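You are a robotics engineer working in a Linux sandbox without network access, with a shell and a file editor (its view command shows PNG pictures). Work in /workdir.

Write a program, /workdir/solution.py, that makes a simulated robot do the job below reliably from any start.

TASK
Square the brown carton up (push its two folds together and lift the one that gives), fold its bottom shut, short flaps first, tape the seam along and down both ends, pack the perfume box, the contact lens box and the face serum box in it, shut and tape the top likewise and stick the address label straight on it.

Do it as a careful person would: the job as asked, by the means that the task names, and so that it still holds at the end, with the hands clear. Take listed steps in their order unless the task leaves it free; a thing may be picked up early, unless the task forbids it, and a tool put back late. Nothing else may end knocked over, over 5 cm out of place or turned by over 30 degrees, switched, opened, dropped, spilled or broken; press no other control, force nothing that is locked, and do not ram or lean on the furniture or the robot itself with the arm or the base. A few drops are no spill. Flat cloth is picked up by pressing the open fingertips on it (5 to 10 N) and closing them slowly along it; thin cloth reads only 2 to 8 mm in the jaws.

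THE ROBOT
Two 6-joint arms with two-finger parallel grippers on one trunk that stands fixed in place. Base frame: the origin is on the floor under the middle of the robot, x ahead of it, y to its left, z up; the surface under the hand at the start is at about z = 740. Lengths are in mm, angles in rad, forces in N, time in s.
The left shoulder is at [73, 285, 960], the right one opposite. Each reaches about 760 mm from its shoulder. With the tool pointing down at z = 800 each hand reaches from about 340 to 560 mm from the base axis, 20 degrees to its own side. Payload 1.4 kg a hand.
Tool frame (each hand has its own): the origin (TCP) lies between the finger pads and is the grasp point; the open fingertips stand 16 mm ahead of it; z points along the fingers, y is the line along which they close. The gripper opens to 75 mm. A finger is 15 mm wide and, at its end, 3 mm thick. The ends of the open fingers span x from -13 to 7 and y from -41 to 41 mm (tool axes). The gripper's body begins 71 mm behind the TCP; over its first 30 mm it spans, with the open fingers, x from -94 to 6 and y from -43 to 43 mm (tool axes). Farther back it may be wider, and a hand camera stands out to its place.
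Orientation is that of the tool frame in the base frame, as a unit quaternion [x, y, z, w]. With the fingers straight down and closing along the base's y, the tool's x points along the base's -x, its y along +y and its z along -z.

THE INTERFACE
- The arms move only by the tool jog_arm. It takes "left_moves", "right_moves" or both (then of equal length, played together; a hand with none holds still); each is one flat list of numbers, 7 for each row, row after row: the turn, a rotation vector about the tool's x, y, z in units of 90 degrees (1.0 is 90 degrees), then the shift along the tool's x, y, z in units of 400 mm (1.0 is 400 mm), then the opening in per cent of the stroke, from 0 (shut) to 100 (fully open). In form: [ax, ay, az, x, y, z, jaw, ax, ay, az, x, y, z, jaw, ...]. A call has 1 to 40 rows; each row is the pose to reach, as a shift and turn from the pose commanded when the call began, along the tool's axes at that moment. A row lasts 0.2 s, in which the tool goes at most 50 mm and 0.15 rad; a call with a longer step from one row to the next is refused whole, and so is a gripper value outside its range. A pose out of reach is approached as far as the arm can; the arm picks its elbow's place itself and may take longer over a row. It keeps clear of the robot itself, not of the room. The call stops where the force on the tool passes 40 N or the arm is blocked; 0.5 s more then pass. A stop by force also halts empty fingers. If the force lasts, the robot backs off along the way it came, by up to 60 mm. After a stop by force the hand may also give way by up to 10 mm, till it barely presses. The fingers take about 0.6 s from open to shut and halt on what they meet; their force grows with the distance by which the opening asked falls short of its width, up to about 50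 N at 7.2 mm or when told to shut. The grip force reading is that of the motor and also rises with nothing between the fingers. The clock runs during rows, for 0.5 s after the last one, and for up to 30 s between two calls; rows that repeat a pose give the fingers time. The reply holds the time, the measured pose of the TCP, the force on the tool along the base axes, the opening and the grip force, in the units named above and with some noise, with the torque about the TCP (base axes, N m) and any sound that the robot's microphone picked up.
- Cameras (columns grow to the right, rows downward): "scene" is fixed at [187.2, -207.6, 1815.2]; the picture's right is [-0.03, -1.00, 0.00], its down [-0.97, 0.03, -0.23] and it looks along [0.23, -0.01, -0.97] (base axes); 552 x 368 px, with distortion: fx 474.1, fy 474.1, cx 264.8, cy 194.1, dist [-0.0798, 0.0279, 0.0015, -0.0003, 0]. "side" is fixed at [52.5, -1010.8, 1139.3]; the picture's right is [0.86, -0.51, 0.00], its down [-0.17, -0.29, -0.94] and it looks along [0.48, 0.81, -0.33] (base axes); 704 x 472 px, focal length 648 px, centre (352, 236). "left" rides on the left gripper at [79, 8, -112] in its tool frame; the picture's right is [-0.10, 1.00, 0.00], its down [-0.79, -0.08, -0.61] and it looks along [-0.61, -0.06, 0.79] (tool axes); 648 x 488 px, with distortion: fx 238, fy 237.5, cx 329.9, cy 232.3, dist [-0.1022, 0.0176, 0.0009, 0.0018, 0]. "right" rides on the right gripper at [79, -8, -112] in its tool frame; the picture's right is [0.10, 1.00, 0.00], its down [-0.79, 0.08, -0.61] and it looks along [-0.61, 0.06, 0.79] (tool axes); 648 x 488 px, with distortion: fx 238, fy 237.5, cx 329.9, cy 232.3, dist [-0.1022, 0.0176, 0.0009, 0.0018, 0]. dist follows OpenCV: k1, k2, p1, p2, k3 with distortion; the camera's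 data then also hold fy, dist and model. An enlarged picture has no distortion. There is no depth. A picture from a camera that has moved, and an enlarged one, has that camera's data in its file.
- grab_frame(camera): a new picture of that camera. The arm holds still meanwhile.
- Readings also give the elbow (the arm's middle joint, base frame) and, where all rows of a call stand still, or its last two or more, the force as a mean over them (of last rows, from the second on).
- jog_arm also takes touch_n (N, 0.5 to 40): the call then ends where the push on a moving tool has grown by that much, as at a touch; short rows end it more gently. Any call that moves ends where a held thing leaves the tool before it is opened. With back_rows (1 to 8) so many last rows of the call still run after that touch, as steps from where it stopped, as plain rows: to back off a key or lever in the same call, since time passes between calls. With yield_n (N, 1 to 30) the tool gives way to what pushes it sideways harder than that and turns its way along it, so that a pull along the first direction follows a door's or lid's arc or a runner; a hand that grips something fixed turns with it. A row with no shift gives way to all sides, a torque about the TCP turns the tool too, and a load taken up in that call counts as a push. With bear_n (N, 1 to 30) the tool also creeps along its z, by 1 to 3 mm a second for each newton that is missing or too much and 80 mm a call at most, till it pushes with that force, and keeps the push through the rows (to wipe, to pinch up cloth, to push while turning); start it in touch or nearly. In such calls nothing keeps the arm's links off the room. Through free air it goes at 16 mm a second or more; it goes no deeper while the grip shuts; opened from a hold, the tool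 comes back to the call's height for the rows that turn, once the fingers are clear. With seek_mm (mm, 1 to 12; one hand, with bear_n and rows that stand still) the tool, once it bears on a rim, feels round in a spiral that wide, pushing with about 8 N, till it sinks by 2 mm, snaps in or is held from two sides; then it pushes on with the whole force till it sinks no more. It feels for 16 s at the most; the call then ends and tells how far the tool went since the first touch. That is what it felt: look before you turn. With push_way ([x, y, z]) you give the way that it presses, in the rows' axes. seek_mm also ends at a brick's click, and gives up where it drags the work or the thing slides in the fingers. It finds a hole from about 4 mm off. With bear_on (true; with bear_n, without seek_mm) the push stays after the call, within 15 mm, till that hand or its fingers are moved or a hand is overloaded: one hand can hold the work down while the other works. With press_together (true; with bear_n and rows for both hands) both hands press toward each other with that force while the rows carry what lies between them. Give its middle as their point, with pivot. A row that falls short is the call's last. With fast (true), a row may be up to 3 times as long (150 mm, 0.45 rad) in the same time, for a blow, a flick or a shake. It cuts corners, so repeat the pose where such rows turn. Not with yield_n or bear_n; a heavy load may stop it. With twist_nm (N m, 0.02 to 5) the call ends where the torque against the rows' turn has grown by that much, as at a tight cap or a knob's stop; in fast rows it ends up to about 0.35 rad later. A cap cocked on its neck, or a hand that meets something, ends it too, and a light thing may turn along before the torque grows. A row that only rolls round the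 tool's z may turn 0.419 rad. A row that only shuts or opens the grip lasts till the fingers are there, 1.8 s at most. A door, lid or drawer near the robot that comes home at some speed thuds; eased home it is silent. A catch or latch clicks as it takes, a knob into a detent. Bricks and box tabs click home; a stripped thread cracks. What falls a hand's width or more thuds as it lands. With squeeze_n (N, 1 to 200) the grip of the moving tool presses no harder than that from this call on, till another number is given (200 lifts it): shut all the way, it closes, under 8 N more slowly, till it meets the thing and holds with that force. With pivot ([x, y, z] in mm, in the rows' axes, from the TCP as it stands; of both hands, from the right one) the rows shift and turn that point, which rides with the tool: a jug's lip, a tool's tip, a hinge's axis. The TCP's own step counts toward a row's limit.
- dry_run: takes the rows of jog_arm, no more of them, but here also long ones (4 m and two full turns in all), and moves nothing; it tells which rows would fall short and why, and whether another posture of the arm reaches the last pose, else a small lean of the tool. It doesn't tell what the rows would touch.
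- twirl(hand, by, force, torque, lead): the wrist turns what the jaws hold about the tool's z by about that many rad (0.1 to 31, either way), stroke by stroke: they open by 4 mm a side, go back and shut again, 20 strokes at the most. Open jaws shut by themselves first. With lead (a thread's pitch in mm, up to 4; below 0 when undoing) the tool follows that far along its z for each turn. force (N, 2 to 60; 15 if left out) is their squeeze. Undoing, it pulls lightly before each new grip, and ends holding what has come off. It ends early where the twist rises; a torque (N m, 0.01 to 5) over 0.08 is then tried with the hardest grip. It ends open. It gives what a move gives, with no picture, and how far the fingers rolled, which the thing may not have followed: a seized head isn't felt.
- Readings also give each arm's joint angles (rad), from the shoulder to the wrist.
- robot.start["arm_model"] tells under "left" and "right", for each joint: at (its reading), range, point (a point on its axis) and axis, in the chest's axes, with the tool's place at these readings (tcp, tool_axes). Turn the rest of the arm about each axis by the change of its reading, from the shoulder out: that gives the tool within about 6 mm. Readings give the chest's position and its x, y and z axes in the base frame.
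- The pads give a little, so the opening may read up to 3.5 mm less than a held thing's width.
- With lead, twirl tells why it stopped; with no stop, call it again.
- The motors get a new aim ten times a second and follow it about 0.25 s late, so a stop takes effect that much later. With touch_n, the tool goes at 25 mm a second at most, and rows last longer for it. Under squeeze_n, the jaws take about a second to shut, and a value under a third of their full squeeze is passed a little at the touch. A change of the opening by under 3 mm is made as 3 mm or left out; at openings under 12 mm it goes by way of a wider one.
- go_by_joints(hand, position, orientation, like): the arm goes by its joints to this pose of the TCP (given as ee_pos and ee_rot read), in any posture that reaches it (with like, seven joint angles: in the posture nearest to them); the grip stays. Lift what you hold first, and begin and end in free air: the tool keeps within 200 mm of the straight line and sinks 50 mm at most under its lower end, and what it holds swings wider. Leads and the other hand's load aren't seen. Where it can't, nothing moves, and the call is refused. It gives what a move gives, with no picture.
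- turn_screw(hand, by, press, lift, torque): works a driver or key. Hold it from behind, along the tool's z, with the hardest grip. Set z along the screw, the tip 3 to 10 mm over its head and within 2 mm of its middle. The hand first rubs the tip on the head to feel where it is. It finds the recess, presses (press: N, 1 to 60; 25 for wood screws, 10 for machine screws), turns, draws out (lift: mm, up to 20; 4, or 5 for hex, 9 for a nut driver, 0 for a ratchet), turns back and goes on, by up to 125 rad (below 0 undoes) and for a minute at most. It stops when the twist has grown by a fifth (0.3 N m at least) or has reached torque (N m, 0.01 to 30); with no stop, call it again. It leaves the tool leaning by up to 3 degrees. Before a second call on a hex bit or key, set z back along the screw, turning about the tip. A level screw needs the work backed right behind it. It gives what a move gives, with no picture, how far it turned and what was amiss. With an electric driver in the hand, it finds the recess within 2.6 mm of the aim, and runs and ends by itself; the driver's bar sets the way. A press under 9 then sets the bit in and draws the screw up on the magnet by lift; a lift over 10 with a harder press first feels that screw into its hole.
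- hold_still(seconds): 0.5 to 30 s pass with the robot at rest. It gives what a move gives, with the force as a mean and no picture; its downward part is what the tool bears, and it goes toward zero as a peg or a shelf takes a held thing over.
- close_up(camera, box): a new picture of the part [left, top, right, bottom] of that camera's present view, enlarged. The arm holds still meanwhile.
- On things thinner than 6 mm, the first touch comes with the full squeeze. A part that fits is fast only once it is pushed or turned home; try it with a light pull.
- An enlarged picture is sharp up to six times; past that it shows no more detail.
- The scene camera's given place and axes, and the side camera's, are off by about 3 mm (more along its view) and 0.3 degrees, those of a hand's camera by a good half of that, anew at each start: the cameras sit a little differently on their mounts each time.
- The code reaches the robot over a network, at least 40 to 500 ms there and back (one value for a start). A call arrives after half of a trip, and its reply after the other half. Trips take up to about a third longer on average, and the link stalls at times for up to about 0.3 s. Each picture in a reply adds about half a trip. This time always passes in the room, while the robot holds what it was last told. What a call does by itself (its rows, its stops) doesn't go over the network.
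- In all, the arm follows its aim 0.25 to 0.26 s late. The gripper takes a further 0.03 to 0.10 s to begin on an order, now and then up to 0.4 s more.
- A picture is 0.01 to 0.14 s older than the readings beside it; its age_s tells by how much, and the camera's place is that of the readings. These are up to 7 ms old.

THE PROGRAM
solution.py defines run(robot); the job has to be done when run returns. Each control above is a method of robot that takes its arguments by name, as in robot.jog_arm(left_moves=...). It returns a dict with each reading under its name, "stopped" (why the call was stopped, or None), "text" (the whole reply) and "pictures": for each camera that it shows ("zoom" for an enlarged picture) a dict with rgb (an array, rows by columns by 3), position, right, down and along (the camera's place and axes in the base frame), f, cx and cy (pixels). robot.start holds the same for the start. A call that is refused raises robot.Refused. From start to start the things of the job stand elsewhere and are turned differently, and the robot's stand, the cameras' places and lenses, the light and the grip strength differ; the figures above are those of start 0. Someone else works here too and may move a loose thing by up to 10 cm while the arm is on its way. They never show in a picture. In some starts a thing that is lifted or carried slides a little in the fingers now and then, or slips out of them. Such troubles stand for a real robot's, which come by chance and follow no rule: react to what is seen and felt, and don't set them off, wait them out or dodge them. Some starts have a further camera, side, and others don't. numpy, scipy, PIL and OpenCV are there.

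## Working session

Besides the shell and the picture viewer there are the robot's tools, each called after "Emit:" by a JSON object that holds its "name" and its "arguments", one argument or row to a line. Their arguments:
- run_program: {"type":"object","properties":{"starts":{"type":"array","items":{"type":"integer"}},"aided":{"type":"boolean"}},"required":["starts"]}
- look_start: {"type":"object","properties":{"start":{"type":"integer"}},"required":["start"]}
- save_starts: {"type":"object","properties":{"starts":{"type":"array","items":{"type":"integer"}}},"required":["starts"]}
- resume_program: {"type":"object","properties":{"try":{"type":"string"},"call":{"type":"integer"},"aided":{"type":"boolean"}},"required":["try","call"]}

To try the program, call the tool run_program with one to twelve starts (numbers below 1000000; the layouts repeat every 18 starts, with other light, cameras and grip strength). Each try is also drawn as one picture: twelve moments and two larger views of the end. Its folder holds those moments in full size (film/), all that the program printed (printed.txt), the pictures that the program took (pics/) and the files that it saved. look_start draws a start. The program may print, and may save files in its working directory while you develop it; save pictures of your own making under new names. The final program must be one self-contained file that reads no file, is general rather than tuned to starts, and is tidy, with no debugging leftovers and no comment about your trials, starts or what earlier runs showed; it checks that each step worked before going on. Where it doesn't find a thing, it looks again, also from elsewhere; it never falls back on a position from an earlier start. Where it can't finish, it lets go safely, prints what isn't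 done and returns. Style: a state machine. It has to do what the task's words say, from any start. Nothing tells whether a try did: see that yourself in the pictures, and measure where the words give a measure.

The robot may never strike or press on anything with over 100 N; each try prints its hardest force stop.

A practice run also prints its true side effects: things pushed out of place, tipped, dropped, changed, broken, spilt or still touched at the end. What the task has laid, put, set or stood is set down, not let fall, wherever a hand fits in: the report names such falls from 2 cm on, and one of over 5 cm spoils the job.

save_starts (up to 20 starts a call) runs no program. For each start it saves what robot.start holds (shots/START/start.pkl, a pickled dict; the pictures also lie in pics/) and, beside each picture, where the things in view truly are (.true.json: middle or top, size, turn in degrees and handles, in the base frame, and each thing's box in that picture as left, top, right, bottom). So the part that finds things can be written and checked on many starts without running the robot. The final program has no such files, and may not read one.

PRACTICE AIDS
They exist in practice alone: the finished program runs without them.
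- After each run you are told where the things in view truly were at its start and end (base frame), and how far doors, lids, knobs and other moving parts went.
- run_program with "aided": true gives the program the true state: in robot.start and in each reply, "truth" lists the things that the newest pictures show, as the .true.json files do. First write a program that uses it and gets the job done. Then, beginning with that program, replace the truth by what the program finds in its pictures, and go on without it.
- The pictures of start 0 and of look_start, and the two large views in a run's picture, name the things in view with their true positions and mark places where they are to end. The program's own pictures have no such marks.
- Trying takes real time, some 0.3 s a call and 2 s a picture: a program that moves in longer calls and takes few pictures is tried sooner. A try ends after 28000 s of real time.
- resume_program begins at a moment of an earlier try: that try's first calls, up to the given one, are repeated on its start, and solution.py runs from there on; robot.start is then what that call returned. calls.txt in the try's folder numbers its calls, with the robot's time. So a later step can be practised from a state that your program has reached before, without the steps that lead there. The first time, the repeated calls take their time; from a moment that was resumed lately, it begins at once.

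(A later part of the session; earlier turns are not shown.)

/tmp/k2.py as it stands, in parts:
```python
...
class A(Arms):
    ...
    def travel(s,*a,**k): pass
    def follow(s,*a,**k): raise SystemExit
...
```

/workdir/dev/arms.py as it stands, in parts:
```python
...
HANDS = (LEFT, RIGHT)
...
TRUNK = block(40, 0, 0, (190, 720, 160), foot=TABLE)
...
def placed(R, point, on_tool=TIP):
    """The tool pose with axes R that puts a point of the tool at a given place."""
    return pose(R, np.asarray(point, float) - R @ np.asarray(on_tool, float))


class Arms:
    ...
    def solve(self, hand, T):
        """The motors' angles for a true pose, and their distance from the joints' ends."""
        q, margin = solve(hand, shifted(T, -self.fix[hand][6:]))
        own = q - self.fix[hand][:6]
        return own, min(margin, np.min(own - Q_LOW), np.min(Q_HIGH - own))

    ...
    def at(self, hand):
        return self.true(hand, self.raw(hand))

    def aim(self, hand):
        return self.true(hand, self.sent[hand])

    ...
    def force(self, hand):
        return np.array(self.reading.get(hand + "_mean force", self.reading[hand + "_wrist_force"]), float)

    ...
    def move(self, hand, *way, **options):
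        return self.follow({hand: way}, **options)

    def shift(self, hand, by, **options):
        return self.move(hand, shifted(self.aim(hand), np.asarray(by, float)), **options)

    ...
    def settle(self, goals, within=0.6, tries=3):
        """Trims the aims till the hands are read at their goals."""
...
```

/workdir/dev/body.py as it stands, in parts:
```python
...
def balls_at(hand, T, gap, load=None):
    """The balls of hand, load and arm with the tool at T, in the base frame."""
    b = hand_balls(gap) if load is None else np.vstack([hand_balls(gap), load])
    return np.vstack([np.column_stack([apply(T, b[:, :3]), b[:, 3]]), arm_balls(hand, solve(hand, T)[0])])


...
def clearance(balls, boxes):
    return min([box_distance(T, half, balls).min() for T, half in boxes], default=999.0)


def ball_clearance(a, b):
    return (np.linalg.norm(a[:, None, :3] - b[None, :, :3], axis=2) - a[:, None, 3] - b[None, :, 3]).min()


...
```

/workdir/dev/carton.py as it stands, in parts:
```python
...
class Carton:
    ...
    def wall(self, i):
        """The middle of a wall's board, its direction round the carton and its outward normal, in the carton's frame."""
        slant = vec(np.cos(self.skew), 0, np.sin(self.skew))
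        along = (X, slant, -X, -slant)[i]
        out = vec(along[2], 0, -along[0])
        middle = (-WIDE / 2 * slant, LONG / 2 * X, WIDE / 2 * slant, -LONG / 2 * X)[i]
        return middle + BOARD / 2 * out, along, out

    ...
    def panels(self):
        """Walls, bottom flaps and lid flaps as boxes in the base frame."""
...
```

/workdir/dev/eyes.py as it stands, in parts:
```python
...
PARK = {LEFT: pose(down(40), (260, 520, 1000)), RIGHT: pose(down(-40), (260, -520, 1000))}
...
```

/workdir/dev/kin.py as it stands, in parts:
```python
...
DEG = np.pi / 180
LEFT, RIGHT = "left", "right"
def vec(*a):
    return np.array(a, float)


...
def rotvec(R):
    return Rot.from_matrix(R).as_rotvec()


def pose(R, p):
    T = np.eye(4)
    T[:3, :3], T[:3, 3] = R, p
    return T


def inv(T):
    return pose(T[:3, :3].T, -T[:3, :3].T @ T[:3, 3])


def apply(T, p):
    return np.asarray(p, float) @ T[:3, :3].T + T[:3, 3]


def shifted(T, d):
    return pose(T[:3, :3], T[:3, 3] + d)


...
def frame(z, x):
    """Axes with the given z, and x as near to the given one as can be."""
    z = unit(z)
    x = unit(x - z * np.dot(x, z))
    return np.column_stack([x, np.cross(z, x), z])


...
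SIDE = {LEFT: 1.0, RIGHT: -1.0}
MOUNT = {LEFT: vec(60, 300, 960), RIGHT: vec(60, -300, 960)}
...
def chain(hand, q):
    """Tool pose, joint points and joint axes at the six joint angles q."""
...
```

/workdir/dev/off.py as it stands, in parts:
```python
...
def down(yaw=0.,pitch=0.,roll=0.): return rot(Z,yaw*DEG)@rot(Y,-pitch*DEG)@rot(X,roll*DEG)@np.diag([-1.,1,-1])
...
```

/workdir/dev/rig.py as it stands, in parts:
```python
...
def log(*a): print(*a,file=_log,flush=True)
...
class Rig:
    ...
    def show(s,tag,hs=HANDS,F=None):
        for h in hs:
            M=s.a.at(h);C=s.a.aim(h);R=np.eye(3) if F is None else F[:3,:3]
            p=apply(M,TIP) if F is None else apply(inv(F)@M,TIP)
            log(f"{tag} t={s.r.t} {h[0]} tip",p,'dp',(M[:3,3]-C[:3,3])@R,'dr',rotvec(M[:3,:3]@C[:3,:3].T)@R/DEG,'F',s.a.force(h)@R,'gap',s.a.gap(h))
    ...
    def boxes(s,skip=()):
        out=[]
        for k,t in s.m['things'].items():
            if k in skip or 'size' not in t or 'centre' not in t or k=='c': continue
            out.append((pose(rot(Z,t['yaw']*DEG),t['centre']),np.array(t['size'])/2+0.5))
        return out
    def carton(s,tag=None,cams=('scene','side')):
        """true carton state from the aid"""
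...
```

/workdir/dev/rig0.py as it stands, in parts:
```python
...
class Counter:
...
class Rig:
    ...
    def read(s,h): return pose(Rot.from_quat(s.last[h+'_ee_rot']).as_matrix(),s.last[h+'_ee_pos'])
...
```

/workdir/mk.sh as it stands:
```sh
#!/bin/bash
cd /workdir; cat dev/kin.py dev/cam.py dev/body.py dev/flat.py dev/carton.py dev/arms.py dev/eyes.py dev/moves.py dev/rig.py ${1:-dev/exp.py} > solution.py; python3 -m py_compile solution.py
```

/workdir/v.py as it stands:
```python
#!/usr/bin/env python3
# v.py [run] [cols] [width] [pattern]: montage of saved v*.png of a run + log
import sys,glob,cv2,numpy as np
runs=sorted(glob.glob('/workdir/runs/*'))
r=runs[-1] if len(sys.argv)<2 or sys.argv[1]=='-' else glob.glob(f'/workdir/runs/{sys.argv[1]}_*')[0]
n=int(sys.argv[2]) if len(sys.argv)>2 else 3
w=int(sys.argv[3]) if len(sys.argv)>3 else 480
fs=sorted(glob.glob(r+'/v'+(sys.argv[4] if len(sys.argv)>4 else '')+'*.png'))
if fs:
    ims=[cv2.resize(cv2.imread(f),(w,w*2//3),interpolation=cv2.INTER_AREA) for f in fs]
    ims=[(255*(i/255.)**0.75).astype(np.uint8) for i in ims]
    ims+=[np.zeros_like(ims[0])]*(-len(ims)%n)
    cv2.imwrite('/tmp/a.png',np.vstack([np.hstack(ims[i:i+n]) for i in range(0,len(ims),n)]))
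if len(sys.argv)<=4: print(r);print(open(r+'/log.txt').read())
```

View /tmp/a.png

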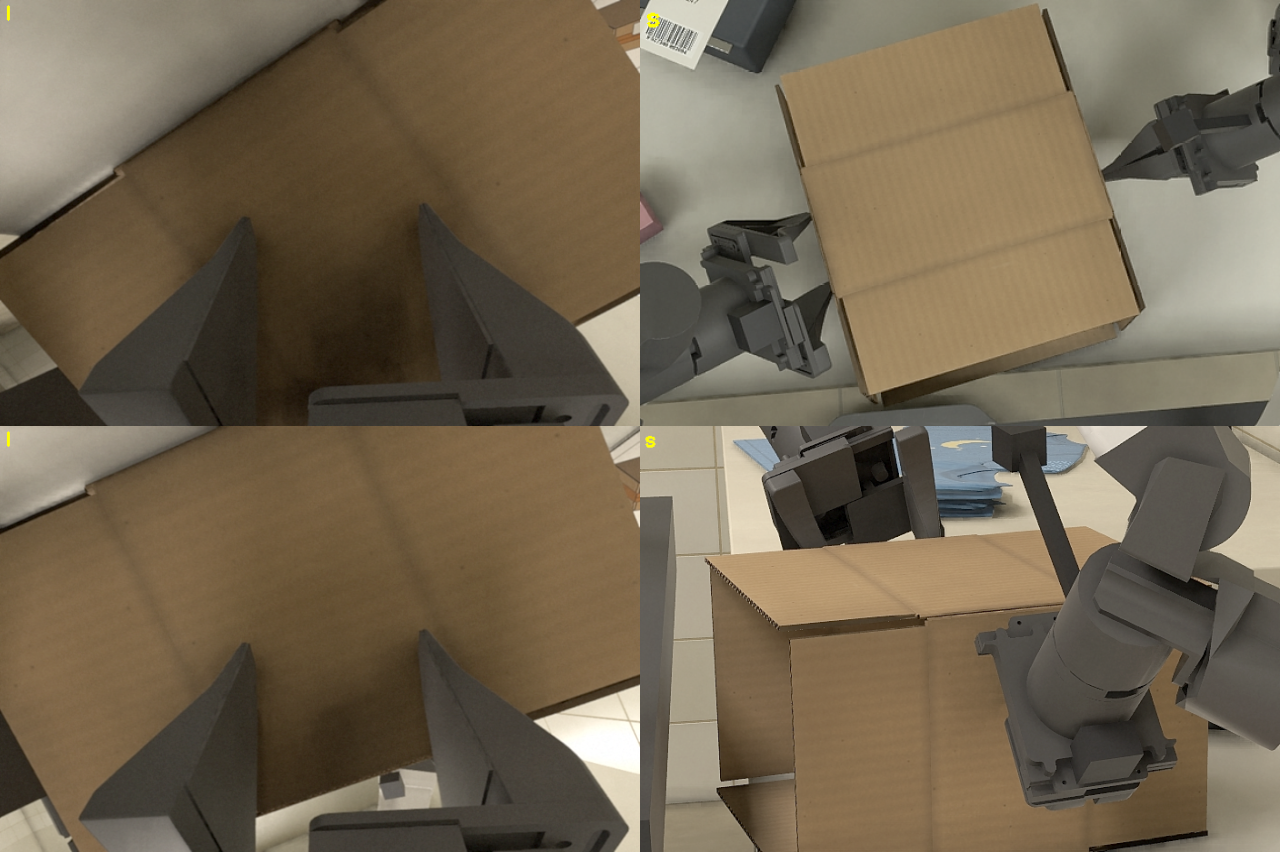

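```bash
cd /workdir; cat > dev/exp0.py <<'EOF'
def run(robot):
    g=Rig(robot,('018','f'));K=g.carton('start');a=g.a;boxes=g.boxes()
    side={h:np.sign(K.T[1,0])*SIDE[h] for h in HANDS}
    def rel(h,beta,e,sx,out,up=0):
        n=-side[h]*X;ev=vec(0,np.cos(e*DEG),np.sin(e*DEG));z=n*np.cos(beta*DEG)+ev*np.sin(beta*DEG)
        R=frame(z,ev*sx);c=vec(5 if R[:,0]@n>0 else -8,0,16)
        return shifted(K.T@placed(R,K.wall(1 if side[h]>0 else 3)[0]-n*(1.8+out),c),up*Z)
    ch={LEFT:(30,300,1),RIGHT:(40,270,-1)}
    for h,gap in((LEFT,60),(RIGHT,0)):
        a.travel(h,rel(h,*ch[h],30),boxes+K.panels(),jaws={h:gap/.75})
    def go(out,up=0,speed=40): a.follow({h:[rel(h,*ch[h],out,up)] for h in HANDS},speed=speed)
    go(8);g.show('free');go(8,20);g.show('free up');go(8,0);g.show('free down')
    for sq in (7,13,20):
        go(-sq);g.show(f'sq{sq}');go(-sq,20);g.show('up');N=g.carton('up');go(-sq,0);g.show('down');N=g.carton('down')
        if N.T[2,3]>830 or abs(N.skew/DEG-88)>15: break
    go(30)
    K=g.carton('after')
    a.travel(LEFT,PARK[LEFT],boxes+K.panels())
    # drag on the top wall along the tube
    R=down(10,0,0);p=apply(K.T,(0,0,78.6))
    a.travel(RIGHT,placed(R,p+30*Z),boxes+K.panels());a.move(RIGHT,placed(R,p+4*Z),speed=40);g.show('above',[RIGHT])
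    a.move(RIGHT,placed(R,p-3*Z),speed=20);g.show('pressed',[RIGHT]);g.carton('pressed')
    a.shift(RIGHT,25*K.T[:3,1],speed=30);g.show('dragged',[RIGHT]);K=g.carton('dragged')
    a.shift(RIGHT,60*Z)
EOF
./mk.sh dev/exp0.py
```

```text
(no output)
```

Emit:
{"name": "resume_program", "arguments": {
  "try": "018_start8",
  "call": 155,
  "aided": true
}}

```text
start 8: the program ran to its end; ended at 196 s after 41 calls; force stops 0; side effects: none; picture: runs/020_start8/film.png
truly, at the start (base frame, mm): brown carton middle [340.0, -108.0, 742.0], turned -79.0 degrees; perfume box middle [357.0, 194.0, 758.0], turned 119.0 degrees; brown carton inside top [296.0, -117.0, 818.0], turned -79.0 degrees; contact lens box middle [272.0, 184.0, 753.0], turned 95.0 degrees; face serum box middle [526.0, 264.0, 757.0], turned -100.0 degrees; address label middle [535.0, 101.0, 815.0], turned -118.0 degrees; brown carton left wall middle [334.0, -79.0, 748.0], turned to 2.0 degrees (shut 90.0, open 0.0); brown carton left bottom flap middle [251.0, -96.0, 748.0], turned to 0.0 degrees (shut 90.0, open 0.0); brown carton front bottom flap middle [253.0, -126.0, 742.0], turned to 0.0 degrees (shut 90.0, open 0.0); brown carton left top flap middle [417.0, -62.0, 748.0], turned to 0.0 degrees (shut 90.0, open 0.0); brown carton back wall middle [370.0, -255.0, 751.0], turned to 178.0 degrees (shut 90.0, open 0.0); brown carton front top flap middle [427.0, -91.0, 742.0], turned to 0.0 degrees (shut 90.0, open 0.0); brown carton back bottom flap middle [283.0, -273.0, 751.0], turned to 0.0 degrees (shut 90.0, open 0.0); brown carton right wall middle [376.0, -285.0, 744.0], turned to 2.0 degrees (shut 90.0, open 0.0); brown carton right bottom flap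 middle [293.0, -302.0, 744.0], turned to -0.0 degrees (shut 90.0, open 0.0); brown carton back top flap middle [457.0, -238.0, 751.0], turned to 0.0 degrees (shut 90.0, open 0.0)
truly, at the end (base frame, mm): brown carton middle [334.0, -109.0, 742.0], turned -80.0 degrees; perfume box middle [357.0, 194.0, 758.0], turned 119.0 degrees; brown carton inside top [290.0, -117.0, 818.0], turned -80.0 degrees; contact lens box middle [272.0, 184.0, 753.0], turned 95.0 degrees; face serum box middle [526.0, 264.0, 757.0], turned -100.0 degrees; address label middle [535.0, 101.0, 815.0], turned -118.0 degrees; brown carton back wall middle [336.0, -119.0, 895.0], turned to 94.1 degrees (shut 90.0, open 0.0); brown carton back top flap middle [423.0, -103.0, 895.0], turned to 0.0 degrees (shut 90.0, open 0.0); brown carton back bottom flap middle [248.0, -136.0, 895.0], turned to 0.0 degrees (shut 90.0, open 0.0); brown carton left wall middle [315.0, -9.0, 819.0], turned to 85.9 degrees (shut 90.0, open 0.0); brown carton left top flap middle [399.0, 6.0, 819.0], turned to 0.0 degrees (shut 90.0, open 0.0); brown carton right wall middle [354.0, -219.0, 818.0], turned to 85.9 degrees (shut 90.0, open 0.0); brown carton right top flap middle [438.0, -204.0, 818.0], turned to -0.0 degrees (shut 90.0, open 0.0); brown carton left bottom flap middle [232.0, -26.0, 819.0], turned to 1.5 degrees (shut 90.0, open 0.0); brown carton right bottom flap middle [271.0, -235.0, 818.0], turned to -0.0 degrees (shut 90.0, open 0.0); brown carton front top flap middle [421.0, -93.0, 743.0], turned to 1.2 degrees (shut 90.0, open 0.0)
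truly, parts that move: brown carton left wall turns from 90 (shut) to 0 (open) degrees: 2 at the start, 2 to 96.1 on the way, 85.9 at the end; brown carton left bottom flap turns from 90 (shut) to 0 (open) degrees: 0 at the start, 0 to 3.3 on the way, 1.5 at the end; brown carton front bottom flap turns from 90 (shut) to 0 (open) degrees: 0 at the start, 0 to 0.5 on the way, 0.5 at the end; brown carton left top flap turns from 90 (shut) to 0 (open) degrees: 0 at the start, 0 to 0 on the way, 0 at the end; brown carton back wall turns from 90 (shut) to 0 (open) degrees: 178 at the start, 84 to 178 on the way, 94.1 at the end; brown carton front top flap turns from 90 (shut) to 0 (open) degrees: 0 at the start, 0 to 1.2 on the way, 1.2 at the end; brown carton back bottom flap turns from 90 (shut) to 0 (open) degrees: 0 at the start, 0 to 0 on the way, 0 at the end; brown carton right wall turns from 90 (shut) to 0 (open) degrees: 2 at the start, 2 to 96.1 on the way, 85.9 at the end
```

```bash
cd /workdir; ./v.py
```

```text
/workdir/runs/020_start8
start t=0 at [ 334.3 -115.2  818.5] x [ 20 -98   0] y [98 20  0] skew 88 B [0 0 0 0] L [0 0 0 0] e1 ft
free t=160.6 l tip [315.6   3.3 815.1] dp [ 1.5 -0.4  2.1] dr [-0.3 -0.6 -0.4] F [-1.5  2.5  3. ] gap 59.4
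free t=160.6 r tip [ 356.6 -233.6  814.1] dp [-1.1 -0.9 -0.3] dr [-0.1  0.2  0.3] F [ 4.  -3.1 -2.6] gap 0.0
free up t=162.0 l tip [314.9   3.  832.8] dp [ 0.8 -0.7 -0.1] dr [-0.1 -0.4 -0.3] F [ 0.2 -0.1 -5.3] gap 59.4
free up t=162.0 r tip [ 356.5 -233.5  832.4] dp [-1.2 -0.8 -2. ] dr [-0.2 -0.1  0.5] F [-0.4 -0.5 -2.7] gap 0.0
free down t=163.4 l tip [313.8   4.2 812.5] dp [-0.2  0.4 -0.3] dr [ 0.2 -0.  -0.2] F [0.  0.9 3.4] gap 59.4
free down t=163.4 r tip [ 356.9 -233.5  814.7] dp [-0.8 -0.7  0.3] dr [-0.3 -0.   0.5] F [-1.6  0.4  1.7] gap 0.0
sq7 t=164.5 l tip [316.7  -4.2 806.9] dp [-0.4  6.5 -5.5] dr [1.5 0.5 0.8] F [-2.7  6.2  3.3] gap 59.4
sq7 t=164.5 r tip [ 356.8 -221.4  809.8] dp [ 1.8 -3.2 -4.4] dr [-0.9 -0.9  0.3] F [ 4.2 -6.2 -2.6] gap 0.0
up t=165.9 l tip [316.6  -3.8 824.4] dp [-0.5  6.9 -7.9] dr [1.8 0.6 0.8] F [-0.4  4.2 -4.3] gap 59.4
up t=165.9 r tip [ 357.2 -220.7  830.2] dp [ 2.2 -2.6 -4. ] dr [-1.  -1.2  0.5] F [ 3.1 -4.4 -3.1] gap 0.0
up t=165.9 at [ 333.9 -108.9  818.5] x [ 20 -98   0] y [98 20  0] skew 88 B [0 0 0 0] L [0 0 0 0] e1 ft
down t=167.7 l tip [316.3  -3.1 803.8] dp [-0.8  7.4 -8.4] dr [2.1 0.9 0.8] F [-0.2  4.7  4.4] gap 59.4
down t=167.7 r tip [ 356.2 -220.5  812.4] dp [ 1.3 -2.4 -1.8] dr [-0.9 -0.7  0.4] F [-1.4 -2.7  2.7] gap 0.0
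down t=167.7 at [ 333.7 -108.9  818.6] x [ 20 -98   0] y [98 20  0] skew 89 B [0 0 0 0] L [0 0 0 0] e1 bt
sq13 t=168.8 l tip [317.8  -1.3 797.5] dp [ -0.7  14.8 -14.2] dr [3.8 1.6 2.2] F [-3.1 11.8  2.7] gap 59.4
sq13 t=168.8 r tip [ 356.5 -217.2  808.7] dp [ 2.7 -4.9 -5.4] dr [-1.4 -1.4  0.5] F [ 4.4 -9.3 -1.8] gap 0.0
up t=170.2 l tip [317.9  -1.1 815.1] dp [ -0.6  14.9 -16.6] dr [4.  1.7 2.2] F [-0.8  7.9 -4.5] gap 59.4
up t=170.2 r tip [ 356.9 -217.   827.2] dp [ 3.1 -4.6 -6.9] dr [-1.7 -1.6  0.6] F [ 1.6 -6.2 -2.5] gap 0.0
up t=170.2 at [ 331.5 -106.6  818.8] x [ 17 -98   0] y [98 17  0] skew 91 B [0 0 0 0] L [0 0 0 0] e1 fb
down t=172.0 l tip [317.6  -1.1 797. ] dp [ -0.8  14.9 -14.7] dr [4.  1.7 2.2] F [-1.7  5.5  4.1] gap 59.4
down t=172.0 r tip [ 356.5 -217.4  811.5] dp [ 2.6 -5.  -2.6] dr [-1.6 -1.2  0.5] F [ 0.8 -6.4  1.7] gap 0.0
down t=172.0 at [ 331.4 -106.5  818.8] x [ 17 -99   0] y [99 17  0] skew 92 B [0 0 0 0] L [0 0 0 0] e1 bb
sq20 t=173.2 l tip [318.3  -0.4 790.6] dp [ -1.7  22.1 -20.7] dr [5.6 2.4 3.4] F [-3.9 15.4  2.6] gap 59.4
sq20 t=173.2 r tip [ 357.2 -214.8  804.8] dp [ 4.6 -9.  -9. ] dr [-2.7 -2.5  0.7] F [  4.3 -12.3  -1.1] gap 0.0
up t=174.6 l tip [318.1  -0.6 809.7] dp [ -1.8  22.  -21.6] dr [5.5 2.5 3.3] F [-1.  10.9 -5.1] gap 59.4
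up t=174.6 r tip [ 356.9 -214.3  824. ] dp [ 4.4 -8.6 -9.8] dr [-2.8 -2.4  0.9] F [ 2.5 -9.8 -1.9] gap 0.0
up t=174.6 at [ 333.  -104.6  826.8] x [ 18 -98  -8] y [98 18  0] skew 96 B [0 0 0 3] L [0 0 0 0] e1 
down t=176.4 l tip [317.    0.2 788.5] dp [ -2.9  22.6 -22.7] dr [6.  3.  3.3] F [-2.5 12.5  4.1] gap 59.4
down t=176.4 r tip [ 356.8 -214.3  805.7] dp [ 4.3 -8.5 -8.1] dr [-3.  -2.5  1. ] F [  2.  -10.4   2.2] gap 0.0
down t=176.4 at [ 333.1 -103.9  818.8] x [ 18 -98   0] y [98 18  0] skew 91 B [0 0 0 3] L [0 0 0 0] e1 bb
after t=178.9 at [ 334.2 -111.7  818.5] x [ 18 -98   0] y [98 18  0] skew 88 B [0 0 0 2] L [0 0 0 0] e1 ft
above t=190.9 r tip [ 332.6 -110.7  902.6] dp [-1.6  1.   1.5] dr [ 0.3  0.4 -0.1] F [ 0.9 -0.5  2.9] gap 0.0
pressed t=191.9 r tip [ 332.7 -111.1  899.3] dp [-1.5  0.6  5.1] dr [ 0.3  0.4 -0.1] F [ 2.9  1.6 12.3] gap 0.0
pressed t=191.9 at [ 334.2 -111.8  818.5] x [ 18 -98   0] y [98 18  0] skew 88 B [0 0 0 2] L [0 0 0 0] e1 ft
dragged t=194.1 r tip [ 340.  -115.2  900.8] dp [-17.7  -7.6   6.6] dr [-1.6  4.   0. ] F [-7.9 -3.7  6. ] gap 0.0
dragged t=194.1 at [ 337.5 -113.9  820.1] x [ 18 -98   0] y [98 18 -3] skew 86 B [0 0 0 2] L [0 0 0 0] e1 ft
```

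```bash
cd /workdir; cat > dev/exp0.py <<'EOF'
def run(robot):
    g=Rig(robot,('018','f'));K=g.carton('start');a=g.a;boxes=g.boxes();h=RIGHT
    a.travel(LEFT,PARK[LEFT],boxes+K.panels())
    for name,p in (('carton',apply(K.T,(0,0,78.6))),('table',vec(300,-340,740))):
      for gap,tilts in ((0,[(0,0),(10,0),(20,0),(35,0),(-10,0),(-25,0),(0,12),(0,30)]),(40,[(0,0),(10,0),(25,0),(-20,0)])):
        if name=='table': tilts=[t for t in tilts if t in((0,0),(35,0),(0,30),(25,0))]
        for pi,ro in tilts:
            R=down(0,pi,ro);cs=np.array([(x,y,16) for x in(5,-8) for y in(2,-2)]);c=cs[np.argmin((cs@R.T)[:,2])]
            try: a.travel(h,placed(R,p+25*Z,c),boxes+K.panels(),keep=10,jaws={h:gap/.75})
            except Trouble as x: log(x);continue
            a.move(h,placed(R,p+6*Z,c),speed=40);a.settle({h:placed(R,p+6*Z,c)})
            z0=a.force(h)[2]
            a.shift(h,-9*Z,speed=20);p0=a.at(h)[:3,3];F0=a.force(h);dz=(p0-a.aim(h)[:3,3])[2]
            a.shift(h,8*X,speed=20);p1=a.at(h)[:3,3];F1=a.force(h)
            a.shift(h,-16*X,speed=20);p2=a.at(h)[:3,3];F2=a.force(h)
            log(name,gap,pi,ro,f'dz {dz:.1f} Fz {F0[2]-z0:.1f} moved {p1[0]-p0[0]:.1f} {p2[0]-p1[0]:.1f}',F1,F2)
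            a.shift(h,8*X,speed=30);a.shift(h,30*Z)
      K=g.carton('after')
EOF
./mk.sh dev/exp0.py
```

```text
(no output)
```

Emit:
{"name": "resume_program", "arguments": {
  "try": "018_start8",
  "call": 155,
  "aided": true
}}

```text
start 8: the program crashed; ended at 277 s after 111 calls; force stops 0; side effects: none; picture: runs/021_start8/film.png
truly, at the start (base frame, mm): brown carton middle [340.0, -108.0, 742.0], turned -79.0 degrees; perfume box middle [357.0, 194.0, 758.0], turned 119.0 degrees; brown carton inside top [296.0, -117.0, 818.0], turned -79.0 degrees; contact lens box middle [272.0, 184.0, 753.0], turned 95.0 degrees; face serum box middle [526.0, 264.0, 757.0], turned -100.0 degrees; address label middle [535.0, 101.0, 815.0], turned -118.0 degrees; brown carton left wall middle [334.0, -79.0, 748.0], turned to 2.0 degrees (shut 90.0, open 0.0); brown carton left bottom flap middle [251.0, -96.0, 748.0], turned to 0.0 degrees (shut 90.0, open 0.0); brown carton front bottom flap middle [253.0, -126.0, 742.0], turned to 0.0 degrees (shut 90.0, open 0.0); brown carton left top flap middle [417.0, -62.0, 748.0], turned to 0.0 degrees (shut 90.0, open 0.0); brown carton back wall middle [370.0, -255.0, 751.0], turned to 178.0 degrees (shut 90.0, open 0.0); brown carton front top flap middle [427.0, -91.0, 742.0], turned to 0.0 degrees (shut 90.0, open 0.0); brown carton back bottom flap middle [283.0, -273.0, 751.0], turned to 0.0 degrees (shut 90.0, open 0.0); brown carton right wall middle [376.0, -285.0, 744.0], turned to 2.0 degrees (shut 90.0, open 0.0); brown carton right bottom flap middle [293.0, -302.0, 744.0], turned to -0.0 degrees (shut 90.0, open 0.0); brown carton back top flap middle [457.0, -238.0, 751.0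], turned to 0.0 degrees (shut 90.0, open 0.0)
truly, at the end (base frame, mm): brown carton middle [335.0, -112.0, 742.0], turned -79.0 degrees; perfume box middle [357.0, 194.0, 758.0], turned 119.0 degrees; brown carton inside top [291.0, -121.0, 818.0], turned -79.0 degrees; contact lens box middle [272.0, 184.0, 753.0], turned 95.0 degrees; face serum box middle [526.0, 264.0, 757.0], turned -100.0 degrees; address label middle [535.0, 101.0, 815.0], turned -118.0 degrees; brown carton right bottom flap middle [273.0, -236.0, 818.0], turned to -0.0 degrees (shut 90.0, open 0.0); brown carton right wall middle [356.0, -219.0, 819.0], turned to 88.1 degrees (shut 90.0, open 0.0); brown carton right top flap middle [439.0, -203.0, 818.0], turned to -0.0 degrees (shut 90.0, open 0.0); brown carton front bottom flap middle [248.0, -130.0, 742.0], turned to 0.5 degrees (shut 90.0, open 0.0); red tape gun middle [456.0, -495.0, 769.0], turned 22.0 degrees; brown carton back bottom flap middle [249.0, -134.0, 895.0], turned to 0.0 degrees (shut 90.0, open 0.0); brown carton back wall middle [336.0, -117.0, 895.0], turned to 91.9 degrees (shut 90.0, open 0.0); brown carton front top flap middle [422.0, -95.0, 743.0], turned to 1.3 degrees (shut 90.0, open 0.0); brown carton back top flap middle [423.0, -100.0, 895.0], turned to 0.0 degrees (shut 90.0, open 0.0); brown carton left bottom flap middle [231.0, -26.0, 819.0], turned to 0.0 degrees (shut 90.0, open 0.0)
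truly, parts that move: brown carton left wall turns from 90 (shut) to 0 (open) degrees: 2 at the start, 2 to 91.6 on the way, 88.1 at the end; brown carton left bottom flap turns from 90 (shut) to 0 (open) degrees: 0 at the start, 0 to 0 on the way, 0 at the end; brown carton front bottom flap turns from 90 (shut) to 0 (open) degrees: 0 at the start, 0 to 0.5 on the way, 0.5 at the end; brown carton left top flap turns from 90 (shut) to 0 (open) degrees: 0 at the start, 0 to 0 on the way, 0 at the end; brown carton back wall turns from 90 (shut) to 0 (open) degrees: 178 at the start, 88.4 to 178 on the way, 91.9 at the end; brown carton front top flap turns from 90 (shut) to 0 (open) degrees: 0 at the start, 0 to 4.2 on the way, 1.3 at the end; brown carton back bottom flap turns from 90 (shut) to 0 (open) degrees: 0 at the start, 0 to 0 on the way, 0 at the end; brown carton right wall turns from 90 (shut) to 0 (open) degrees: 2 at the start, 2 to 91.6 on the way, 88.1 at the end
Traceback (most recent call last):
  File "solution.py", line 878, in run
    a.move(h,placed(R,p+6*Z,c),speed=40);a.settle({h:placed(R,p+6*Z,c)})
                                         ~~~~~~~~^^^^^^^^^^^^^^^^^^^^^^^
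  File "solution.py", line 583, in settle
    self.follow({h: [T @ inv(self.at(h)) @ self.aim(h)] for h, T in off.items()})
    ~~~~~~~~~~~^^^^^^^^^^^^^^^^^^^^^^^^^^^^^^^^^^^^^^^^^^^^^^^^^^^^^^^^^^^^^^^^^^
  File "solution.py", line 564, in follow
    return self.play(paths, jaws, **options)
           ~~~~~~~~~^^^^^^^^^^^^^^^^^^^^^^^^
  File "solution.py", line 529, in play
    raise Trouble(f"the {hand} hand can't reach that far")
<run_path>.Trouble: the right hand can't reach that far
```

```bash
cd /workdir; ./v.py
```

```text
/workdir/runs/021_start8
start t=0 at [ 334.3 -115.2  818.5] x [ 20 -98   0] y [98 20  0] skew 88 B [0 0 0 0] L [0 0 0 0] e1 ft
carton 0 0 0 dz 6.7 Fz 16.6 moved 1.4 -3.8 [-2.9 -1.7 12.3] [ 5.5  0.9 15.8]
carton 0 10 0 dz 6.1 Fz 13.3 moved 1.8 -3.0 [-4.4 -2.3 12.1] [ 3.7  0.1 13.7]
carton 0 20 0 dz 4.7 Fz 12.3 moved 1.9 -3.5 [-7.1 -1.2 12.9] [2.8 1.2 9.9]
carton 0 35 0 dz 4.6 Fz 13.5 moved 10.6 -13.1 [-6.1 -2.4 13.5] [4.9 3.3 2.7]
carton 0 -10 0 dz 7.2 Fz 16.2 moved 2.4 -4.9 [-2.1 -2.3  9.7] [ 7.5  0.3 17.1]
the right hand can't reach that far
carton 0 0 12 dz 5.1 Fz 12.2 moved 1.6 -3.5 [-6.7 -1.6  6.3] [5.1 2.  9.1]
carton 0 0 30 dz 3.9 Fz 6.6 moved 3.3 -5.7 [-7.2 -0.9  3.9] [ 7.  -0.2  4.2]
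carton 40 0 0 dz 6.4 Fz 11.5 moved 1.9 -3.4 [-5.1 -1.3  7.8] [ 5.3 -0.1 16.1]
carton 40 10 0 dz 6.1 Fz 12.8 moved 1.2 -2.7 [-4.9 -2.4 13.2] [ 3.1 -0.3 16.1]
carton 40 25 0 dz 4.4 Fz 12.3 moved 5.0 -5.3 [-6.8 -2.2 12.2] [3.3 0.9 8.3]
the right hand can't reach that far
after t=260.8 at [ 335.3 -114.6  818.5] x [ 19 -98   0] y [98 19  0] skew 88 B [0 0 0 0] L [0 0 0 0] e1 ft
table 0 0 0 dz 3.9 Fz 12.2 moved 0.9 -2.5 [-3.9 -1.2  9.7] [ 4.5 -0.1 16.1]
   TEXT[265] right hand out of reach, approached as far as the arm can: row 5 (row 5: the arm would meet the robot's body; short by 3.0 mm and 0.14 rad)
   TEXT[266] right hand out of reach, approached as far as the arm can: row 2 (row 2: the arm would meet the robot's body; short by 9.0 mm and 0.0 rad)
```

```bash
cd /workdir
cat > dev/exp0.py <<'EOF'
import re
def run(robot):
    g=Rig(robot,('018','f'));a=g.a;rng=np.random.default_rng(1);out=[]
    K=g.m['K']
    a.travel(LEFT,PARK[LEFT],g.boxes()+K.panels())
    a.travel(RIGHT,pose(down(0),(400,-330,960)),g.boxes()+K.panels(),jaws={RIGHT:100})
    h=RIGHT;T0=a.sent[h];q0=solve(h,T0)[0]
    while len(out)<500:
        R=down(*rng.uniform((-110,-30,-85),(110,100,85)));p=rng.uniform((120,-560,770),(380,120,1150))
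        T=pose(R,p);q,m=solve(h,T)
        if m<0.08: continue
        b=balls_at(h,T,75);col=[(pose(np.eye(3),MOUNT[k]-20*Z),vec(50,50,60)) for k in HANDS]
        c=clearance(b,[TRUNK]+col)
        P=chain(h,q)[1];up=np.array([np.r_[P[1]+s*(P[2]-P[1]),40] for s in(0,.2,.4,.6)])
        c=min(c,ball_clearance(b[:-5],up))
        if not -25<c<45: continue
        way=[chain(h,q0+(q-q0)*s)[0] for s in np.linspace(0,1,21)[1:]]
        rows=[float(v) for D in [inv(T0)@W for W in way] for v in(*rotvec(D[:3,:3])/(np.pi/2),*D[:3,3]/400,100)]
        try: r=robot.dry_run(right_moves=rows)
        except robot.Refused as x: log('ref',str(x)[:100]);continue
        out.append((way,r['text']))
        if len(out)<8: log(r['text'][:500])
    pickle.dump(out,open('probe.pkl','wb'))
EOF
./mk.sh dev/exp0.py
```

```text
(no output)
```

Emit:
{"name": "resume_program", "arguments": {
  "try": "018_start8",
  "call": 155
}}

```text
start 8: the program ran to its end; ended at 213 s after 502 calls; force stops 0; side effects: none; picture: runs/022_start8/film.png
truly, at the start (base frame, mm): brown carton middle [340.0, -108.0, 742.0], turned -79.0 degrees; perfume box middle [357.0, 194.0, 758.0], turned 119.0 degrees; brown carton inside top [296.0, -117.0, 818.0], turned -79.0 degrees; contact lens box middle [272.0, 184.0, 753.0], turned 95.0 degrees; face serum box middle [526.0, 264.0, 757.0], turned -100.0 degrees; address label middle [535.0, 101.0, 815.0], turned -118.0 degrees; brown carton left wall middle [334.0, -79.0, 748.0], turned to 2.0 degrees (shut 90.0, open 0.0); brown carton left bottom flap middle [251.0, -96.0, 748.0], turned to 0.0 degrees (shut 90.0, open 0.0); brown carton front bottom flap middle [253.0, -126.0, 742.0], turned to 0.0 degrees (shut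 90.0, open 0.0); brown carton left top flap middle [417.0, -62.0, 748.0], turned to 0.0 degrees (shut 90.0, open 0.0); brown carton back wall middle [370.0, -255.0, 751.0], turned to 178.0 degrees (shut 90.0, open 0.0); brown carton front top flap middle [427.0, -91.0, 742.0], turned to 0.0 degrees (shut 90.0, open 0.0); brown carton back bottom flap middle [283.0, -273.0, 751.0], turned to 0.0 degrees (shut 90.0, open 0.0); brown carton right wall middle [376.0, -285.0, 744.0], turned to 2.0 degrees (shut 90.0, open 0.0); brown carton right bottom flap middle [293.0, -302.0, 744.0], turned to -0.0 degrees (shut 90.0, open 0.0); brown carton back top flap middle [457.0, -238.0, 751.0], turned to 0.0 degrees (shut 90.0, open 0.0)
truly, at the end (base frame, mm): brown carton middle [334.0, -113.0, 742.0], turned -79.0 degrees; perfume box middle [357.0, 194.0, 758.0], turned 119.0 degrees; brown carton inside top [290.0, -122.0, 818.0], turned -79.0 degrees; contact lens box middle [272.0, 184.0, 753.0], turned 95.0 degrees; face serum box middle [526.0, 264.0, 757.0], turned -100.0 degrees; address label middle [535.0, 101.0, 815.0], turned -118.0 degrees; brown carton right wall middle [355.0, -220.0, 819.0], turned to 88.1 degrees (shut 90.0, open 0.0); brown carton right top flap middle [438.0, -203.0, 818.0], turned to -0.0 degrees (shut 90.0, open 0.0); brown carton right bottom flap middle [272.0, -237.0, 818.0], turned to -0.0 degrees (shut 90.0, open 0.0); brown carton back wall middle [335.0, -118.0, 895.0], turned to 91.9 degrees (shut 90.0, open 0.0); brown carton back top flap middle [422.0, -100.0, 895.0], turned to 0.0 degrees (shut 90.0, open 0.0); brown carton back bottom flap middle [248.0, -135.0, 895.0], turned to 0.0 degrees (shut 90.0, open 0.0);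 red tape gun middle [456.0, -495.0, 769.0], turned 22.0 degrees; brown carton front top flap middle [421.0, -96.0, 742.0], turned to 0.0 degrees (shut 90.0, open 0.0); brown carton front bottom flap middle [247.0, -130.0, 742.0], turned to 0.5 degrees (shut 90.0, open 0.0); brown carton left wall middle [313.0, -10.0, 819.0], turned to 88.1 degrees (shut 90.0, open 0.0)
truly, parts that move: brown carton left wall turns from 90 (shut) to 0 (open) degrees: 2 at the start, 2 to 88.1 on the way, 88.1 at the end; brown carton left bottom flap turns from 90 (shut) to 0 (open) degrees: 0 at the start, 0 to 0 on the way, 0 at the end; brown carton front bottom flap turns from 90 (shut) to 0 (open) degrees: 0 at the start, 0 to 0.5 on the way, 0.5 at the end; brown carton left top flap turns from 90 (shut) to 0 (open) degrees: 0 at the start, 0 to 0 on the way, 0 at the end; brown carton back wall turns from 90 (shut) to 0 (open) degrees: 178 at the start, 91.9 to 178 on the way, 91.9 at the end; brown carton front top flap turns from 90 (shut) to 0 (open) degrees: 0 at the start, 0 to 0 on the way, 0 at the end; brown carton back bottom flap turns from 90 (shut) to 0 (open) degrees: 0 at the start, 0 to 0 on the way, 0 at the end; brown carton right wall turns from 90 (shut) to 0 (open) degrees: 2 at the start, 2 to 88.1 on the way, 88.1 at the end
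```

```bash
cd /workdir; ./v.py | cut -c1-500
```

```text
/workdir/runs/022_start8
every row is in reach
right hand would fall short: row 20 (row 20: the arm would meet the robot's body; short by 10.0 mm and 0.052 rad; no clear posture reaches the last pose from here; it does with the tool turned by [-0.175, 0.052, 0.192] rad about the base axes)
every row is in reach
right hand would fall short: row 18, 19, 20 (row 18: the arm would meet the robot's body; short by 10.0 mm and 0.035 rad; no clear posture reaches the last pose from here)
every row is in reach
every row is in reach
every row is in reach
```

```bash
cd /workdir; cat > /tmp/p1.py <<'EOF'
exec(open('/workdir/dev/off.py').read())
import re,collections
out=pickle.load(open('/workdir/runs/022_start8/probe.pkl','rb'))
cnt=collections.Counter();good=[];bad=[]
for way,t in out:
    m=re.search(r'\(row (\d+): ([^;]*); short by ([\d.]+) mm and ([\d.]+)',t)
    cnt[m.group(2) if m else t[:30]]+=1
    if not m: good+=[way[-1],way[-3]]
    else:
        k=int(m.group(1))-1
        if k>0: good.append(way[k-1])
        bad.append((way[k],m.group(2),float(m.group(3)),float(m.group(4))))
print(cnt)
pickle.dump((good,bad),open('/tmp/gb.pkl','wb'))
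h=RIGHT
def feats(T):
    b=balls_at(h,T,75);q=solve(h,T)[0];P=chain(h,q)[1]
    up=np.array([np.r_[P[1]+s*(P[2]-P[1]),40] for s in(0,.2,.4,.6)])
    col=[(pose(np.eye(3),MOUNT[k]-20*Z),vec(50,50,60)) for k in HANDS]
    return clearance(b,[TRUNK]),clearance(b,col),ball_clearance(b[:-5],up),q[2]
G=np.array([feats(T) for T in good]);B=np.array([feats(b[0]) for b in bad])
print(np.percentile(G,[0,1,5,20],axis=0))
for b,f in sorted(zip(bad,B),key=lambda x:-min(x[1][:3]))[:45]: print(f,b[1][14:],b[2:],b[0][:3,3],solve(h,b[0])[0]/DEG)
EOF
python3 /tmp/p1.py
```

```text
Counter({'every row is in reach': 371, "the arm would meet the robot's body": 129})
[[-23.  -15.9 -11.4   1.1]
 [-17.4  -6.    0.3   1.5]
 [ -5.2   5.8  11.2   1.7]
 [ 20.   26.   32.    2.1]]
[ 58.5  86.5 124.4   1.9] meet the robot's body (5.0, 0.087) [ 265.5 -370.7  783.4] [-51.6  57.9 108.6  68.3  34.4 -54.4]
[ 57.2  89.5 127.4   2.4] meet the robot's body (6.0, 0.105) [ 196.5 -460.6  803.1] [-87.   28.8 137.9  39.7  27.5 -74.5]
[ 53.6  85.9 106.3   2.5] meet the robot's body (7.0, 0.052) [ 249.6 -398.2  785.8] [-56.2  18.1 145.5  21.   40.5 -55.9]
[ 53.1  82.5 124.6   2.2] meet the robot's body (17.0, 0.087) [ 187.7 -416.5  786.4] [-13.3  38.7 125.8  56.9 133.5  73.4]
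[53.1 78.2 87.5  2.7] meet the robot's body (15.0, 0.087) [ 269.  -473.6  825.1] [-67.6   9.5 152.   -7.   34.7 -22.4]
[52.9 70.5 96.8  2.6] meet the robot's body (14.0, 0.052) [ 164.  -476.1  838.5] [-63.  -11.  147.4  39.5  71.1 -96.3]
[45.4 60.5 63.3  2.8] meet the robot's body (9.0, 0.07) [ 212.  -447.4  820.7] [-10.3  -0.7 158.6  14.6 147.4  71. ]
[43.5 56.9 61.8  2.7] meet the robot's body (4.0, 0.07) [ 164.4 -475.2  880. ] [-106.4   -3.7  155.7   42.3   14.8  -99. ]
[40.8 55.1 58.1  2.8] meet the robot's body (18.0, 0.07) [ 202.2 -458.7  772.3] [-18.7  12.7 160.    1.6 112.7 -84.7]
[39. 59. 95.  2.] meet the robot's body (12.0, 0.087) [ 149.7 -436.   840.9] [-65.1  31.  116.9  78.6  67.1 -92.5]
[55.9 33.7 36.4  2.9] meet the robot's body (16.0, 0.07) [ 235.2 -545.2  828.2] [-72.4   5.9 165.9 -45.7  56.5   1.6]
[ 33.6  64.2 111.1   2.3] meet the robot's body (8.0, 0.052) [ 192.4 -395.5  784.8] [-58.1  29.  132.2  51.5  54.3 -80.7]
[31.8 58.1 52.7  2.3] meet the robot's body (14.0, 0.052) [ 167.8 -369.6  858.1] [-42.5  15.1 129.9  65.7  72.9 -40.8]
[31.  34.3 49.9  2.8] meet the robot's body (5.0, 0.017) [ 219.7 -405.3  813.6] [-48.4 -17.3 162.2  17.8  59.6 -66.1]
[28.6 44.5 63.2  2.3] meet the robot's body (10.0, 0.07) [ 160.2 -416.7  852.2] [-33.7   7.9 133.5  63.4 118.6  80. ]
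[28.5 59.5 62.8  2.3] meet the robot's body (4.0, 0.017) [ 194.9 -335.   836. ] [ -0.2  16.6 132.4  57.4  93.  -35.9]
[ 28.2  76.6 114.2   2.2] meet the robot's body (14.0, 0.07) [ 193.3 -375.6  790.9] [-26.4  32.2 125.4  55.7 104.7  52.2]
[ 27.5  75.4 106.    2.1] meet the robot's body (4.0, 0.017) [ 193.9 -356.1  799.6] [-19.4  39.4 119.2  68.4  78.6 -73.4]
[26.8 67.2 95.1  2.6] meet the robot's body (10.0, 0.07) [ 208.3 -394.   776.7] [-16.8   9.4 149.6  30.4 120.7  92.2]
[ 26.2 143.6 168.1   1.9] meet the robot's body (5.0, 0.017) [ 198.5 -111.4  785.8] [ 32.8  46.5 107.4  66.2  46.7 -71.9]
[25.5 60.2 60.1  2.3] meet the robot's body (5.0, 0.017) [ 199.7 -139.5  850.4] [ 33.5   7.2 131.2  45.8  63.  -28.7]
[24.8 52.9 87.3  2.5] meet the robot's body (6.0, 0.035) [ 200.9 -195.2  824.1] [ 10.4   7.4 142.5  44.9  77.2  72. ]
[ 24.2  78.4 111.1   2.1] meet the robot's body (8.0, 0.035) [ 184.4 -276.5  796.9] [  9.4  45.6 118.1  68.  100.6  51. ]
[ 24.1  96.1 147.3   2.1] meet the robot's body (1.0, 0.052) [ 302.1 -271.5  822.1] [ 41.5  43.6 118.8  64.8 158.6  80.9]
[ 23.9  90.4 104.8   2.6] meet the robot's body (7.0, 0.017) [170.2 -10.8 840.5] [ 48.3   6.5 146.1   0.5  62.8  60.6]
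[23.5 67.1 93.8  2.2] meet the robot's body (8.0, 0.035) [ 190.9 -387.8  824.9] [-11.   27.1 127.3  59.6 100.4 -46. ]
[ 23.  122.4 130.3   1.9] meet the robot's body (9.0, 0.035) [195.6 -80.  821.6] [ 38.2  37.4 108.1  61.   48.  -42.7]
[ 22.1  70.5 114.3   2.1] meet the robot's body (13.0, 0.07) [ 154.6 -394.7  794.4] [-56.7  44.1 119.2  66.5  68.4 -56.5]
[ 21.4 145.3 158.6   2.1] meet the robot's body (10.0, 0.052) [199.9 -16.7 814.5] [ 49.2  22.1 122.2  29.7  50.8 -49.7]
[21.3 65.3 81.3  2.3] meet the robot's body (5.0, 0.017) [ 192.2 -176.9  859.3] [ 29.4   6.6 130.4  62.   90.3  79.3]
[ 21.3 136.7 145.4   2.3] meet the robot's body (6.0, 0.017) [181.  -13.4 867.3] [ 52.6   5.8 129.4  32.2  77.3  75.9]
[ 21.1  94.  100.6   2.6] meet the robot's body (5.0, 0.017) [312.2 -23.5 869.1] [ 68.7  16.3 147.6 -35.2 155.7  67.5]
[20.7 39.6 32.9  2.2] meet the robot's body (10.0, 0.035) [ 177.7 -227.   883.2] [ 45.1   9.5 127.8  68.7 108.5  29.8]
[ 20.5 132.8 152.3   2.1] meet the robot's body (5.0, 0.017) [209.  -40.3 808.1] [ 55.5  20.1 122.1  31.6  73.1 -35.3]
[ 20.5 156.2 176.7   2. ] meet the robot's body (5.0, 0.017) [199.2 -12.4 782. ] [ 52.7  33.4 112.2  47.2  82.5 105.9]
[20.5 50.4 50.9  2.3] meet the robot's body (14.0, 0.052) [ 167.1 -342.4  836.6] [-44.2  22.4 133.3  62.3  63.9 -47.3]
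[20.  49.6 76.7  2.7] meet the robot's body (3.0, 0.017) [ 286.6 -152.2  839.6] [ -2.2  18.1 155.  -23.5  23.7  13.1]
[ 19.9  63.7 103.7   2.1] meet the robot's body (3.0, 0.087) [ 255.6 -338.2  854. ] [ 27.8  38.  123.1  78.  151.4  94.5]
[19.6 63.8 77.5  2.7] meet the robot's body (9.0, 0.035) [ 307.3 -420.7  787.2] [-60.5  35.5 154.8 -41.8  28.8  28.2]
[ 19.3 137.6 158.5   2. ] meet the robot's body (16.0, 0.07) [245.    2.5 839.7] [ 74.7  26.4 112.1  32.1 118.8 -29. ]
[19.1 27.7 33.6  2.4] meet the robot's body (4.0, 0.035) [ 200.7 -352.6  862.4] [-61.2  16.1 137.1  62.5  42.3 -58. ]
[ 18.4  58.  103.4   2.2] meet the robot's body (4.0, 0.035) [ 267.  -318.2  798.4] [ 25.4  32.6 128.5  45.6 139.6  48.3]
[18.9 17.9 17.8  2.2] meet the robot's body (11.0, 0.035) [ 187.6 -224.3  864.5] [ 40.9  11.5 128.7  61.8 100.2   4. ]
[ 17.7 110.7 123.6   2.4] meet the robot's body (6.0, 0.035) [320.8 -83.  817.8] [ 58.5  17.2 139.3  -3.9 141.8  52.8]
[ 17.7  87.8 121.6   2. ] meet the robot's body (15.0, 0.105) [ 185.3 -163.2  812. ] [ 17.2  50.6 112.   77.2  71.3  74.7]
```

```bash
cd /workdir; cat > /tmp/p2.py <<'EOF'
exec(open('/workdir/dev/off.py').read())
from scipy.optimize import differential_evolution
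good,bad=pickle.load(open('/tmp/gb.pkl','rb'));h=RIGHT
def pre(T):
    b=balls_at(h,T,75);P=chain(h,solve(h,T)[0])[1]
    up=np.array([np.r_[P[1]+s*(P[2]-P[1]),0] for s in(0,.2,.4,.6)])
    return b,ball_clearance(b[:-5],up),solve(h,T)[0][2]
G=[pre(T) for T in good];B=[pre(b[0]) for b in bad]
def st(L): return np.array([l[0] for l in L]),np.array([l[1] for l in L]),np.array([l[2] for l in L])
G,B=st(G),st(B)
def boxd(b,lo,hi):
    d=np.abs(b[...,:3]-(lo+hi)/2)-(hi-lo)/2
    return (np.linalg.norm(np.maximum(d,0),axis=-1)+np.minimum(d.max(-1),0)-b[...,3]).min(1)
def cl(S,x,parts=False):
    b,u,q=S
    d1=boxd(b,vec(-100,-x[1],x[3]),vec(x[0],x[1],x[2]))
    d2=boxd(b,vec(60-x[4],-300-x[5],880),vec(60+x[4],-300+x[5],x[6]))
    r=np.array([d1,d2,u-x[7],(x[8]-q)*250])
    return r if parts else r.min(0)
def cost(x): return np.minimum(np.maximum(-cl(G,x),0),15).sum()*0.3+np.minimum(np.maximum(cl(B,x),0),30).sum()
r=differential_evolution(cost,[(110,180),(340,460),(860,960),(700,860),(20,100),(20,100),(920,1050),(0,70),(2.7,3.1)],seed=0,maxiter=40,popsize=10,tol=1e-3)
np.set_printoptions(precision=2)
print(r.x,r.fun);print(np.sort(cl(G,r.x))[:30]);print(np.sort(cl(B,r.x))[-20:]);print(np.bincount(cl(B,r.x,1).argmin(0)))
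EOF
python3 /tmp/p2.py
```

```text
[162.84 420.33 860.02 809.2   50.69  41.46 985.67  37.3    2.97] 148.9929001894787
[-15.44 -10.3  -10.03  -8.9   -8.7   -8.48  -7.63  -7.4   -7.33  -6.73  -5.97  -5.47  -5.21  -5.2   -4.92  -4.91  -4.09  -4.04  -3.61  -3.53  -3.05  -2.92  -2.88  -2.79  -2.27  -2.16  -2.14  -1.87
  -1.61  -1.44]
[-0.68 -0.31 -0.13 -0.08 -0.   -0.    0.    0.    0.    0.32  0.59  0.61  2.35  3.12  3.59  7.6  10.65 17.06 22.38 31.15]
[106  16   7]
```

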